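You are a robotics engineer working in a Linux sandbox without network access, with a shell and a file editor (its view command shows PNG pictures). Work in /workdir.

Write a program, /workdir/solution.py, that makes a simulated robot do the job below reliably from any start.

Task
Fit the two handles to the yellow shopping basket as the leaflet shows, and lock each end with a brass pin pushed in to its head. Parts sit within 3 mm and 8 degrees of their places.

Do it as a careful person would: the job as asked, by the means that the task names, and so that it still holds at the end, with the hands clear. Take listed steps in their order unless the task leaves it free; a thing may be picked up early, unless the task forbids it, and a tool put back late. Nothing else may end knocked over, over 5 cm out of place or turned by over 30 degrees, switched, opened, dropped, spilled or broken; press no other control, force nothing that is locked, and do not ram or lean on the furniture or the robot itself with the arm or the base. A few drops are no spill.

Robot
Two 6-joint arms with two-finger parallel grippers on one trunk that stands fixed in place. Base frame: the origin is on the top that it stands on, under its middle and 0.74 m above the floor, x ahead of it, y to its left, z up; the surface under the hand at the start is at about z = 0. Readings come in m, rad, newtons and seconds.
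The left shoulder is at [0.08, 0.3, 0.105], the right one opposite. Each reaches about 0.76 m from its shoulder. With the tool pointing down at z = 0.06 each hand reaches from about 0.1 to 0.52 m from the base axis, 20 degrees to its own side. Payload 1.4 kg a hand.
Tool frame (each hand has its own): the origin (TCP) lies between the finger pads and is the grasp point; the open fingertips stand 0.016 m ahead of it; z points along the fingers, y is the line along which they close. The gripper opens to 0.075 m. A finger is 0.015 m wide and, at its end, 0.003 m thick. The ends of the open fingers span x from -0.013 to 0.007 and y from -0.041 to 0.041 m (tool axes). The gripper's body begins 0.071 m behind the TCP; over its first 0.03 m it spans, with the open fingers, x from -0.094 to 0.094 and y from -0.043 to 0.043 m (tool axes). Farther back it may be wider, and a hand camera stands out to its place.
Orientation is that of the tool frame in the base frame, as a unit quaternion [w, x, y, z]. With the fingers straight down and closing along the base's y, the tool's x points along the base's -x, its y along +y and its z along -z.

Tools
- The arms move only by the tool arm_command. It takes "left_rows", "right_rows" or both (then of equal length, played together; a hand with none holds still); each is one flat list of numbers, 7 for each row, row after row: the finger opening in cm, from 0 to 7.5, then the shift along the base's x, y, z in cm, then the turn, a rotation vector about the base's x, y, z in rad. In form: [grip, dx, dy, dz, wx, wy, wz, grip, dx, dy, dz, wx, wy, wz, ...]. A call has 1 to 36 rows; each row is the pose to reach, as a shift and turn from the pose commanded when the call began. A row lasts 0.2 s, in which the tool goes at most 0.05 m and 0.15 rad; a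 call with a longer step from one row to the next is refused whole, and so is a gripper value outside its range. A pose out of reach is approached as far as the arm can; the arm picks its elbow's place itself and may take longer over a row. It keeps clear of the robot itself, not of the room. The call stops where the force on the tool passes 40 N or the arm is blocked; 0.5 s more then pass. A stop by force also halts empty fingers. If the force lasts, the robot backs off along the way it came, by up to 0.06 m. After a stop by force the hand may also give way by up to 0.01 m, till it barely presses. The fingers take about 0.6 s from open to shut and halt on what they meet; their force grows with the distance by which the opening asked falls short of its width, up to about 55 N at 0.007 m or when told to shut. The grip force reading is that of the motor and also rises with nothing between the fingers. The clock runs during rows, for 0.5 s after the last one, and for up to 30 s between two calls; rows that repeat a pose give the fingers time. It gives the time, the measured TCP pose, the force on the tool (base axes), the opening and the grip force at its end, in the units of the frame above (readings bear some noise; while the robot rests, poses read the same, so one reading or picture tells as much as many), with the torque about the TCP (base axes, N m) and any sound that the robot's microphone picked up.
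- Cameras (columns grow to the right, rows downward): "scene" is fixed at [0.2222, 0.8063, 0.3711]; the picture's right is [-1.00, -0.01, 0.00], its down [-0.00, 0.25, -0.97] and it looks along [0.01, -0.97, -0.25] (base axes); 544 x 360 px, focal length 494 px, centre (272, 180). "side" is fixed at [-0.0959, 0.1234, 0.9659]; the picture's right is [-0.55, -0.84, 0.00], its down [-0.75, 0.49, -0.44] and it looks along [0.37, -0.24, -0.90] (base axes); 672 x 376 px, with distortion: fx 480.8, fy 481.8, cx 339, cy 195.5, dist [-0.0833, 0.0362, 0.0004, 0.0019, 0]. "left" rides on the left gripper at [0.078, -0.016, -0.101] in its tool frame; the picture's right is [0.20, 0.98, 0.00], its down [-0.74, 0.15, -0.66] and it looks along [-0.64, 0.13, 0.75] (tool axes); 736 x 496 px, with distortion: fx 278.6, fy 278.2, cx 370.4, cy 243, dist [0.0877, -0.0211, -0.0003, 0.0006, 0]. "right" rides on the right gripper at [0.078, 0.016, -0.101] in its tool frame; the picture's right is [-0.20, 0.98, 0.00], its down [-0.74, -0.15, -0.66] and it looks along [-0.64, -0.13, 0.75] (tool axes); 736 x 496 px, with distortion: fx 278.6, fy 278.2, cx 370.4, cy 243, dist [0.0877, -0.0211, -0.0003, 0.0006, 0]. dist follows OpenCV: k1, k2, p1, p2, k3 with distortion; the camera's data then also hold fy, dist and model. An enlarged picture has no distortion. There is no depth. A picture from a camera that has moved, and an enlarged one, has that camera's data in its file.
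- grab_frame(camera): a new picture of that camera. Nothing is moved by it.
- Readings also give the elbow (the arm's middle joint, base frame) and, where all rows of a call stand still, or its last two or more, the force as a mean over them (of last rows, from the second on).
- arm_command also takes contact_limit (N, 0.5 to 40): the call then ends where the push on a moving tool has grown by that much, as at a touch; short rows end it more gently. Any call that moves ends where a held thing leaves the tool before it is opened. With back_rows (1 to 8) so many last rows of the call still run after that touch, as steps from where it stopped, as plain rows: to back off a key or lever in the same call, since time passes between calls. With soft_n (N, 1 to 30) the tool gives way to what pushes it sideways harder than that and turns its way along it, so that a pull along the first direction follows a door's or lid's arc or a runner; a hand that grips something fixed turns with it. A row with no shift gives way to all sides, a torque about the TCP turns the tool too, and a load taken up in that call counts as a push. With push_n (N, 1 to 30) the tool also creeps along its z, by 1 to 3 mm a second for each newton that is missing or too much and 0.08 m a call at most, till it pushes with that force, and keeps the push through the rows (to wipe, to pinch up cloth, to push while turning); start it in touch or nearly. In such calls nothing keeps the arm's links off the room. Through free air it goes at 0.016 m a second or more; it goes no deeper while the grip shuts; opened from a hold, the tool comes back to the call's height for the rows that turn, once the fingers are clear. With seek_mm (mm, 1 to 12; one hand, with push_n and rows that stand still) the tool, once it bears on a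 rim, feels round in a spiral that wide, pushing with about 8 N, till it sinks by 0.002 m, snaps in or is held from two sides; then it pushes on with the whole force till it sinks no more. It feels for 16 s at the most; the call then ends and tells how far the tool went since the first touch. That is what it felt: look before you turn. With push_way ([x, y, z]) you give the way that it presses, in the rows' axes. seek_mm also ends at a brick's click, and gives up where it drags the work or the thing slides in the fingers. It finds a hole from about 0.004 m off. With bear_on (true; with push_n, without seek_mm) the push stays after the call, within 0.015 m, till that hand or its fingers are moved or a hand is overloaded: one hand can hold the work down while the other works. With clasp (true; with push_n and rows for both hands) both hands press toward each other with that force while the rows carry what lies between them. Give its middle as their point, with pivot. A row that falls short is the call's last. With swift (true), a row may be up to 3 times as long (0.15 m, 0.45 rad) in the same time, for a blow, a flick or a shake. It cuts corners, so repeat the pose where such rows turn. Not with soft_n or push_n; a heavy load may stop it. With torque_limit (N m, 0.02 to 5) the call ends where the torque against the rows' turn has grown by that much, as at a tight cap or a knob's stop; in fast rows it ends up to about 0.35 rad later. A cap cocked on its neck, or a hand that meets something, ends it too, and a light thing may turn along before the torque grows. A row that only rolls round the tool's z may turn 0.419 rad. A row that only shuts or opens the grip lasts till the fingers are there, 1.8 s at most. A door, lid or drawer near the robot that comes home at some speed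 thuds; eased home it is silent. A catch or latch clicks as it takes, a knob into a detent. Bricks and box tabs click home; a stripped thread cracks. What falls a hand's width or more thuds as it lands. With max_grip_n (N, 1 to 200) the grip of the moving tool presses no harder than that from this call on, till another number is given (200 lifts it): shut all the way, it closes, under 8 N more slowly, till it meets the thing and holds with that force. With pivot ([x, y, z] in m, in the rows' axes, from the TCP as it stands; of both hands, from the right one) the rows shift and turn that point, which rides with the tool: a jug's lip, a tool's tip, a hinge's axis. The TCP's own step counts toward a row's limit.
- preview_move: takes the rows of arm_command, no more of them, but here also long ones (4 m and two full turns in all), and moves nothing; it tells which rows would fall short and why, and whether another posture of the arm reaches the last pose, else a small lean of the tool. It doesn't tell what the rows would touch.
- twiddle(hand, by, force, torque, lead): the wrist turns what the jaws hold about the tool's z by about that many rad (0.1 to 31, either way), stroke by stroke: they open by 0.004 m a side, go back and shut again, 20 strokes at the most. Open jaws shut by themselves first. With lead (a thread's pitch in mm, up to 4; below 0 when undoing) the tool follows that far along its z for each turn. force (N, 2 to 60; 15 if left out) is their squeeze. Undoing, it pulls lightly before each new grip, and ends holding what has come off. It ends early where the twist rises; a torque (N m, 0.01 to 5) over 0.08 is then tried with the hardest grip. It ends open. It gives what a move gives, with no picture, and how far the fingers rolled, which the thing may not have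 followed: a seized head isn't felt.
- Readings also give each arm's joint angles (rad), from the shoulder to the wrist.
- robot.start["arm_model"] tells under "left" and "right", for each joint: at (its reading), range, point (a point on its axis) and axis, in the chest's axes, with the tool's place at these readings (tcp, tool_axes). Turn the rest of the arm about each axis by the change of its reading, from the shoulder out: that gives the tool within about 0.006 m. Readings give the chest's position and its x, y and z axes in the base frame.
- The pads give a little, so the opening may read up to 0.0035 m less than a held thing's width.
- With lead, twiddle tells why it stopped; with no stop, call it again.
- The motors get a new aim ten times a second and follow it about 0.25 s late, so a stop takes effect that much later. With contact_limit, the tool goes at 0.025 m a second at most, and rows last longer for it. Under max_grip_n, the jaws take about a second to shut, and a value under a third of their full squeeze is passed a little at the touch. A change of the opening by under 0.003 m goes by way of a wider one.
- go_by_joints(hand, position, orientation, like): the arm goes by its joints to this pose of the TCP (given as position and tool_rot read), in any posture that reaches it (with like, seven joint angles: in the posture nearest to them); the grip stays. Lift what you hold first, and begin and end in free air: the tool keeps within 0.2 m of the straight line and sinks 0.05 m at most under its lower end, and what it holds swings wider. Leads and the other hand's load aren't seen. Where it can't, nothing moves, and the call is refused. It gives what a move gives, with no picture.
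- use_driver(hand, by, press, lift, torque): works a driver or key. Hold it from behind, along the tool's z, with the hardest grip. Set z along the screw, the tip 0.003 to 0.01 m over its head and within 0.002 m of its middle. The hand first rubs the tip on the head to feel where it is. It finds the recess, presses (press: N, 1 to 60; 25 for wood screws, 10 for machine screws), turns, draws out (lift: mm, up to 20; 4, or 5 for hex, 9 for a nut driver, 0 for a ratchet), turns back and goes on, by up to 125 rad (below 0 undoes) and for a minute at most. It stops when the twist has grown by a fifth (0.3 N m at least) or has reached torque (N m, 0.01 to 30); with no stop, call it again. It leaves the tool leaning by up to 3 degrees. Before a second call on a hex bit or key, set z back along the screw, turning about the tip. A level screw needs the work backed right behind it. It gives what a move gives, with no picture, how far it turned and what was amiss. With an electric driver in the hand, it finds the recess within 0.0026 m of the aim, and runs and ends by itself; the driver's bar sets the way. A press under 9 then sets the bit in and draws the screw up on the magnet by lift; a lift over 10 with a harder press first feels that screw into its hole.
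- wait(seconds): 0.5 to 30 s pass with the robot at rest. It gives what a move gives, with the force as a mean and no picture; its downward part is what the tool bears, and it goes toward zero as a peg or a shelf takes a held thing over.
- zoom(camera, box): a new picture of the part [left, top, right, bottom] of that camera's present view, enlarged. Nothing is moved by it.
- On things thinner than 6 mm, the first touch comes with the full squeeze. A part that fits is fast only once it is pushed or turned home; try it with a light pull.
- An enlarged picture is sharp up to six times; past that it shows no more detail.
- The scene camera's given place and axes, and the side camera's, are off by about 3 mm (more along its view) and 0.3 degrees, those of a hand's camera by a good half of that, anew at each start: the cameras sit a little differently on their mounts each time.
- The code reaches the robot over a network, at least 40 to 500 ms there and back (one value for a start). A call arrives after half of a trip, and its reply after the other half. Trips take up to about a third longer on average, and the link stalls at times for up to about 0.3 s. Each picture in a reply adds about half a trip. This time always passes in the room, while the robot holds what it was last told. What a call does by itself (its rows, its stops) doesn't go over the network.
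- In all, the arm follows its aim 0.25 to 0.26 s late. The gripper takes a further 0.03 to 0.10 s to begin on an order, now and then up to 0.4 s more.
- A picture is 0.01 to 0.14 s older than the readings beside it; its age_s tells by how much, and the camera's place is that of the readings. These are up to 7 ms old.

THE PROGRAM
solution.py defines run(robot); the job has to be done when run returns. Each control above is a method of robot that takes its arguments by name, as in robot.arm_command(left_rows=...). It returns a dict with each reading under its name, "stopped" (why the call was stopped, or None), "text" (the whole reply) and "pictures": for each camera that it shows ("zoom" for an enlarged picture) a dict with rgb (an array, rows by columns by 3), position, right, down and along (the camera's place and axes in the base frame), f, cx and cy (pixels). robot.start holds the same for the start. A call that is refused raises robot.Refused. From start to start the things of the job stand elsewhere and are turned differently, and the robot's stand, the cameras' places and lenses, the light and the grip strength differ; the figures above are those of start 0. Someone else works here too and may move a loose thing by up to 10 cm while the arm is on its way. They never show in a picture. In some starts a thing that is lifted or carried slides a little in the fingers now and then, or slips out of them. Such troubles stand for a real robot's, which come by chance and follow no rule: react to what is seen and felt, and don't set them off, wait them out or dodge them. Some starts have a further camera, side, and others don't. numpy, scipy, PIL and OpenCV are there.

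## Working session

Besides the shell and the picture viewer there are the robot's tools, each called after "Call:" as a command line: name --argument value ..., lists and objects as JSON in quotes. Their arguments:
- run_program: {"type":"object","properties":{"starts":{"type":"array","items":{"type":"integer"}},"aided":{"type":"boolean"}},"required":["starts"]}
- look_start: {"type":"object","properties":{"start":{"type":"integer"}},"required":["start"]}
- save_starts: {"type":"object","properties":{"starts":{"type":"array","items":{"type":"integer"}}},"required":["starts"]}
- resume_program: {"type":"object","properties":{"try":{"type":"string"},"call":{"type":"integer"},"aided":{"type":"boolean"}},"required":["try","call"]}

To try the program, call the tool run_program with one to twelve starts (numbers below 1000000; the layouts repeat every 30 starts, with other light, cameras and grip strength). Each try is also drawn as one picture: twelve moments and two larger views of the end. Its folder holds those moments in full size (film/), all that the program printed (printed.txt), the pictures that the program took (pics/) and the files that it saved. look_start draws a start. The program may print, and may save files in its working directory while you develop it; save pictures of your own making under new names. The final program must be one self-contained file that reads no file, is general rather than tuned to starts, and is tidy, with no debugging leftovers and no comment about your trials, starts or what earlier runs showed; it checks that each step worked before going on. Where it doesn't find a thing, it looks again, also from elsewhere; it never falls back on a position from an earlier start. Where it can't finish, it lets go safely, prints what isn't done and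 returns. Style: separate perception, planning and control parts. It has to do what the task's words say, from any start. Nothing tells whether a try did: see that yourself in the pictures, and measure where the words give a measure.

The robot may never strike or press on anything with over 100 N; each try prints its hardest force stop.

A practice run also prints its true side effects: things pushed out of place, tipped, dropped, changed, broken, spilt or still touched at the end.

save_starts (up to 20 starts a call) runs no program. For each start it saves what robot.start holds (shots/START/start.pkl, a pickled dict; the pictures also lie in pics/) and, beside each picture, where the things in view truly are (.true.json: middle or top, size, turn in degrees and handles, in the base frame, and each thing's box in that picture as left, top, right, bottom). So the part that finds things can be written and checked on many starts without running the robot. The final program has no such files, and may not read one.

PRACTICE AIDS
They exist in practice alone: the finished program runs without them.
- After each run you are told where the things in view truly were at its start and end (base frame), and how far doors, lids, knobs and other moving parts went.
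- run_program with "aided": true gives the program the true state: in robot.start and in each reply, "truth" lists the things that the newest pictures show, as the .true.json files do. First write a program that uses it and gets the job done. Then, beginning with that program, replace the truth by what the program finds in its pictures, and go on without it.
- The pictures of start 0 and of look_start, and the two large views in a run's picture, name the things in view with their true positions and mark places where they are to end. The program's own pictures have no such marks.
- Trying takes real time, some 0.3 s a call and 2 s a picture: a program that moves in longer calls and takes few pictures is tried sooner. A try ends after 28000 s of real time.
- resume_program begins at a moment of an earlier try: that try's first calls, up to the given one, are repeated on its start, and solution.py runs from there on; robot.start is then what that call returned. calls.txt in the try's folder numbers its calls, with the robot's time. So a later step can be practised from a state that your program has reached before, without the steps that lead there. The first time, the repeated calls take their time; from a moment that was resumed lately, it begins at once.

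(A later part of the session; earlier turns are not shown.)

View /workdir/tmp/s1.png

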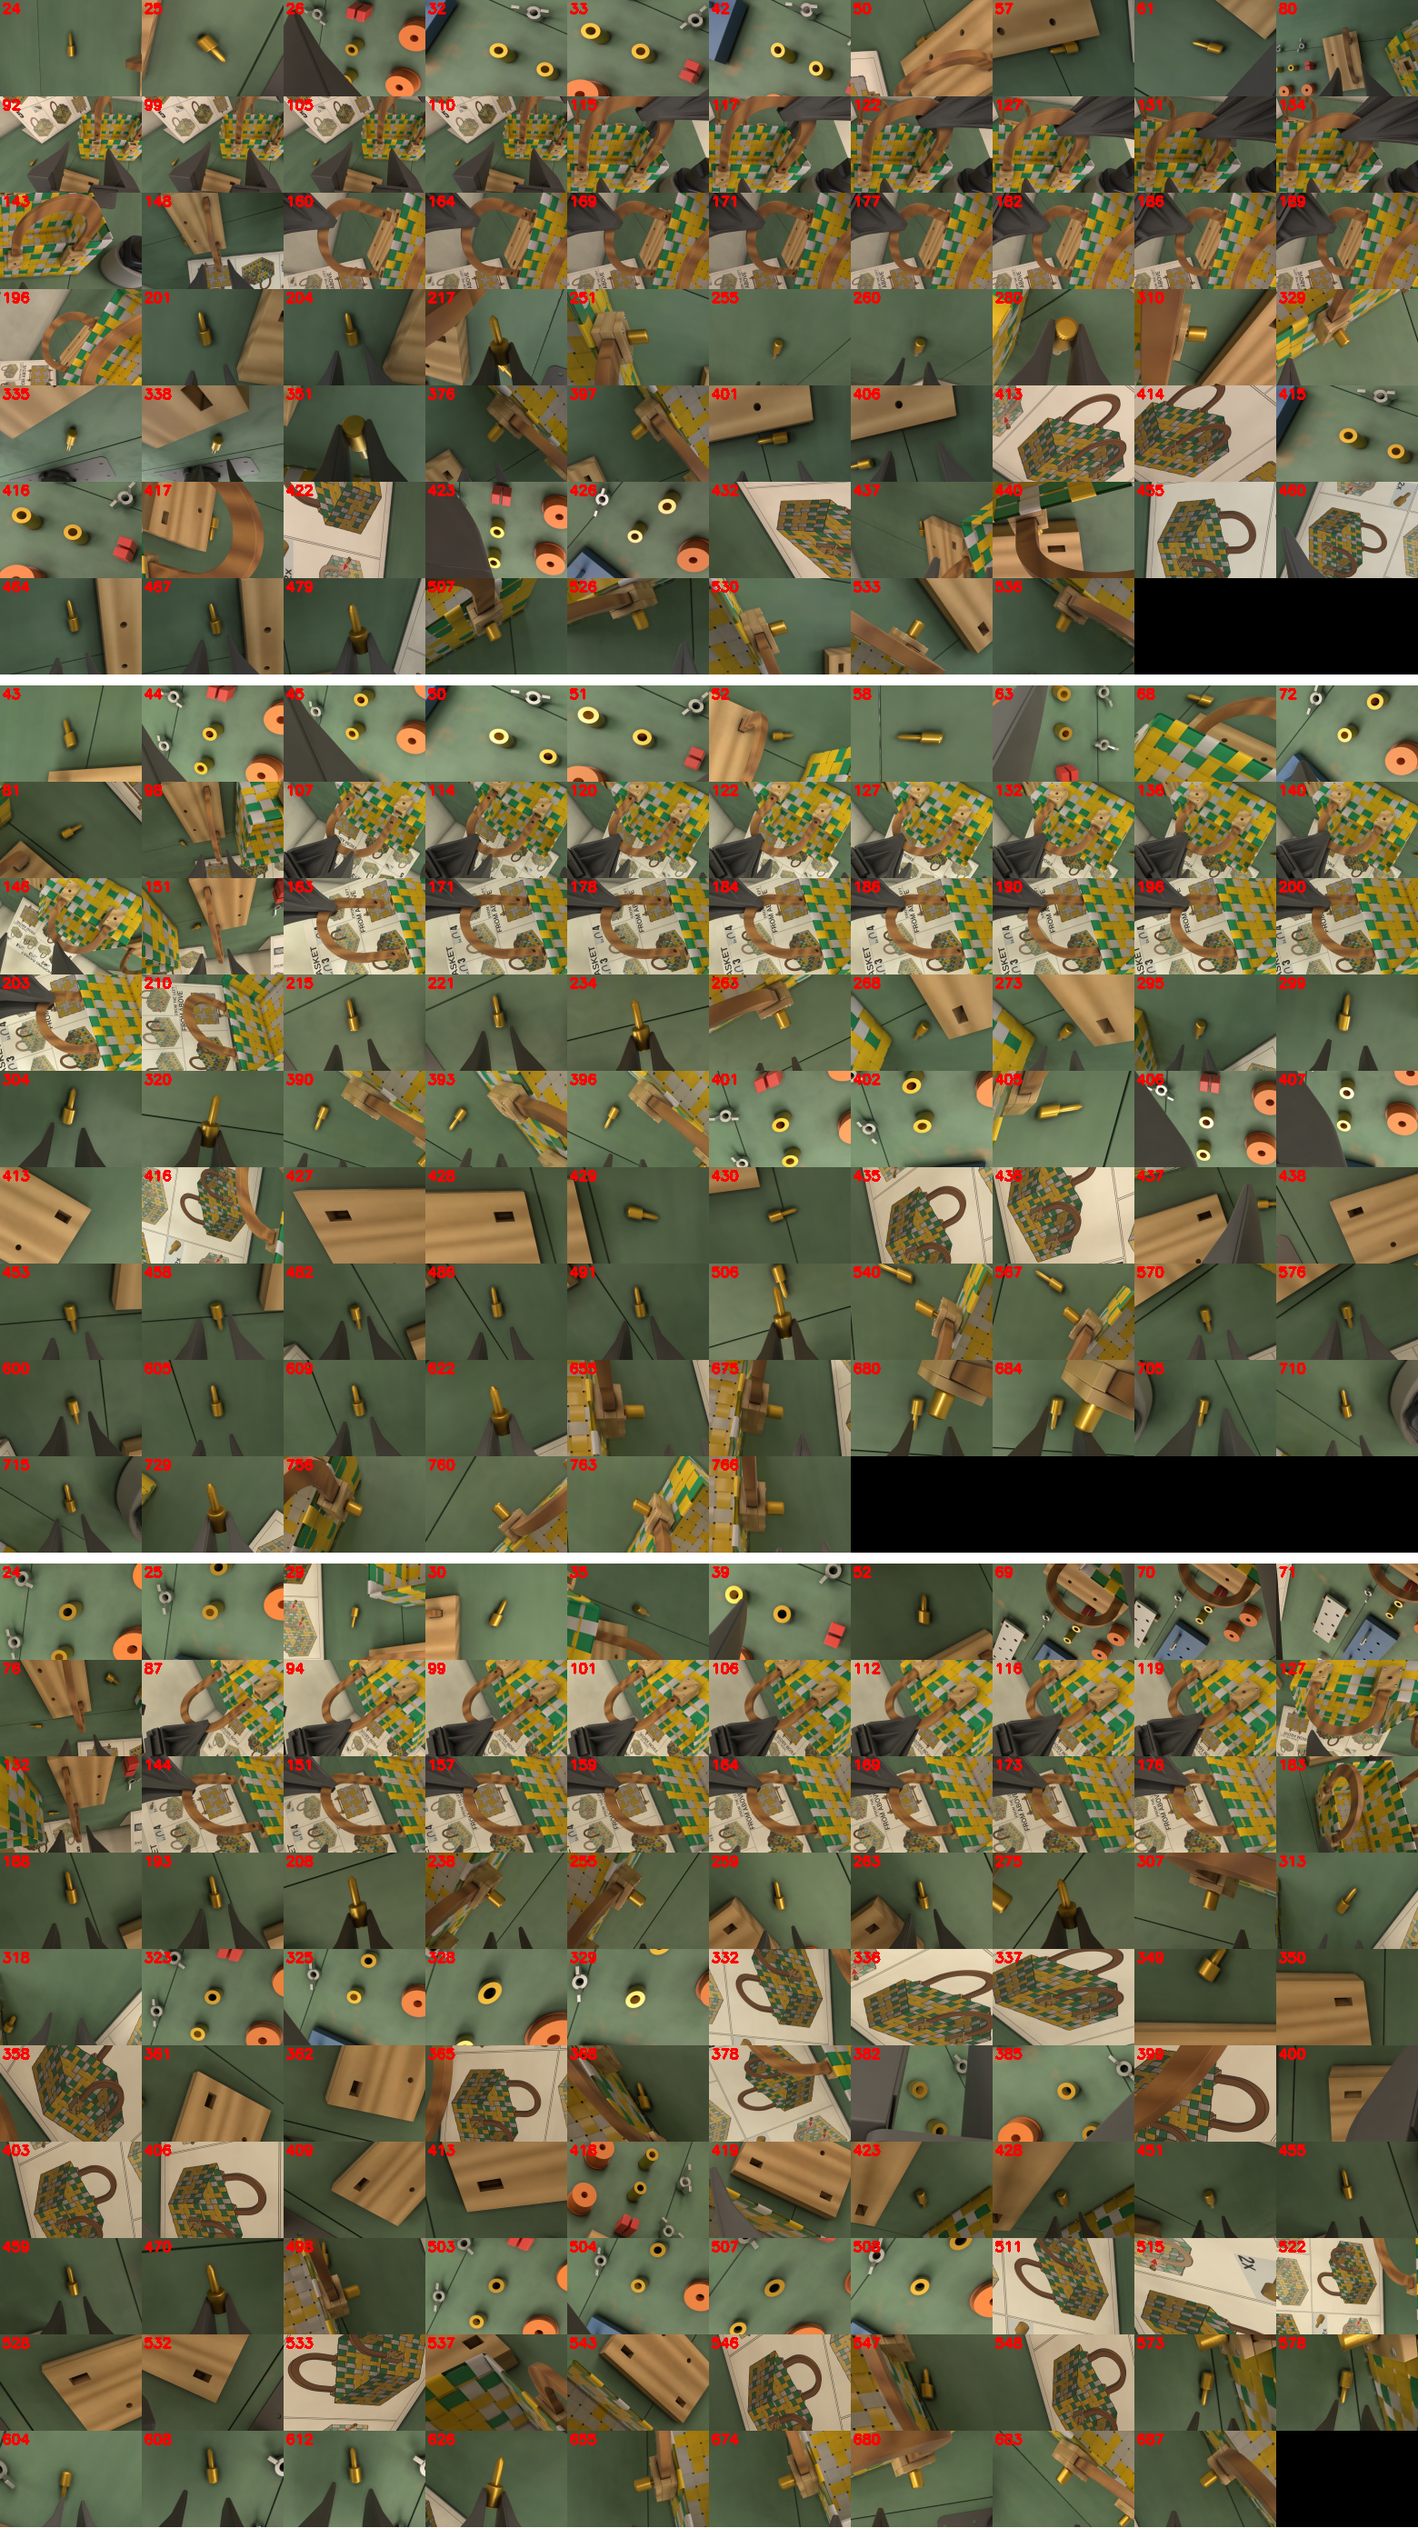

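View /workdir/tmp/q_438.png

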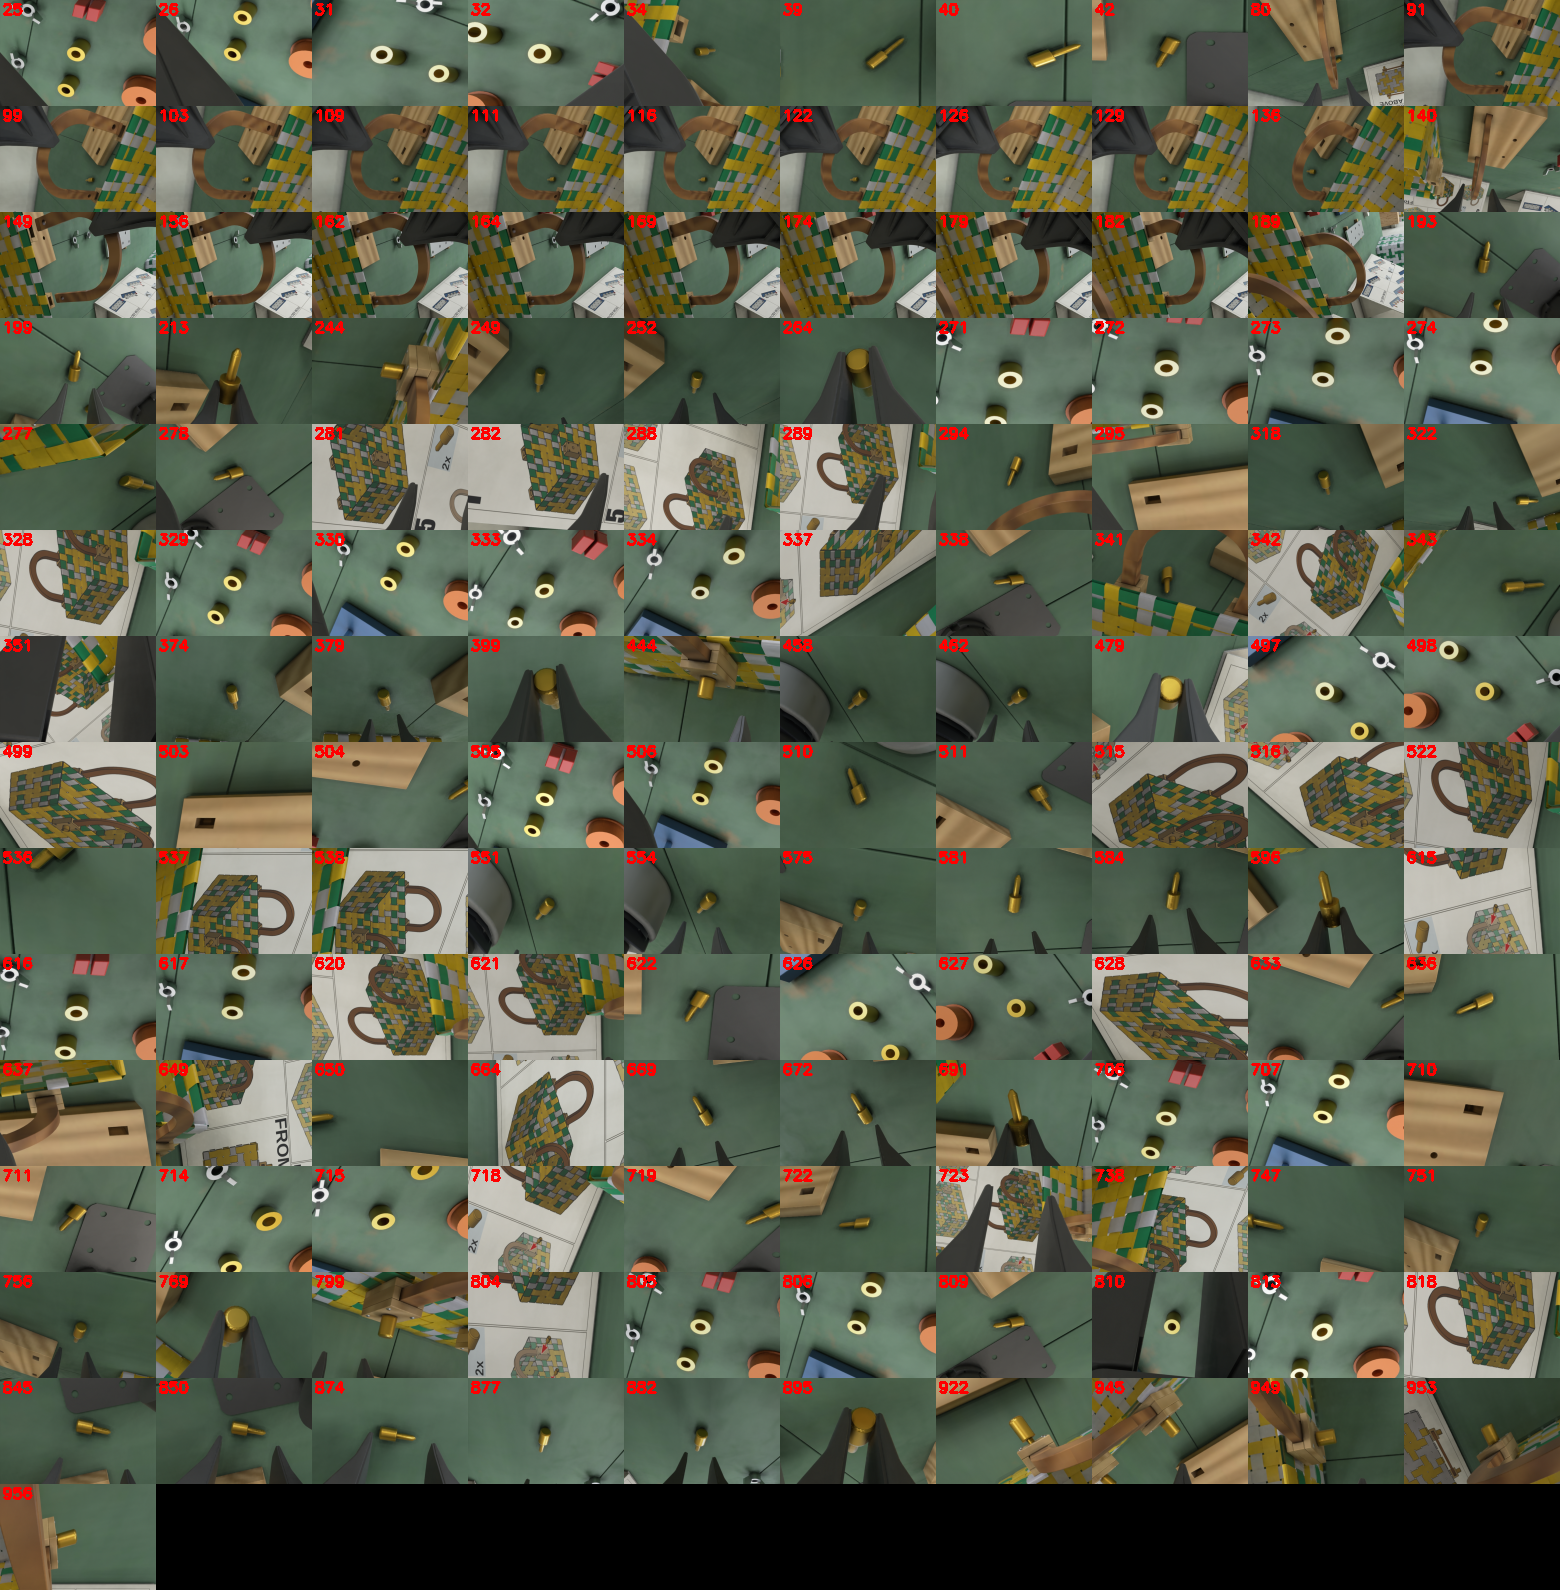

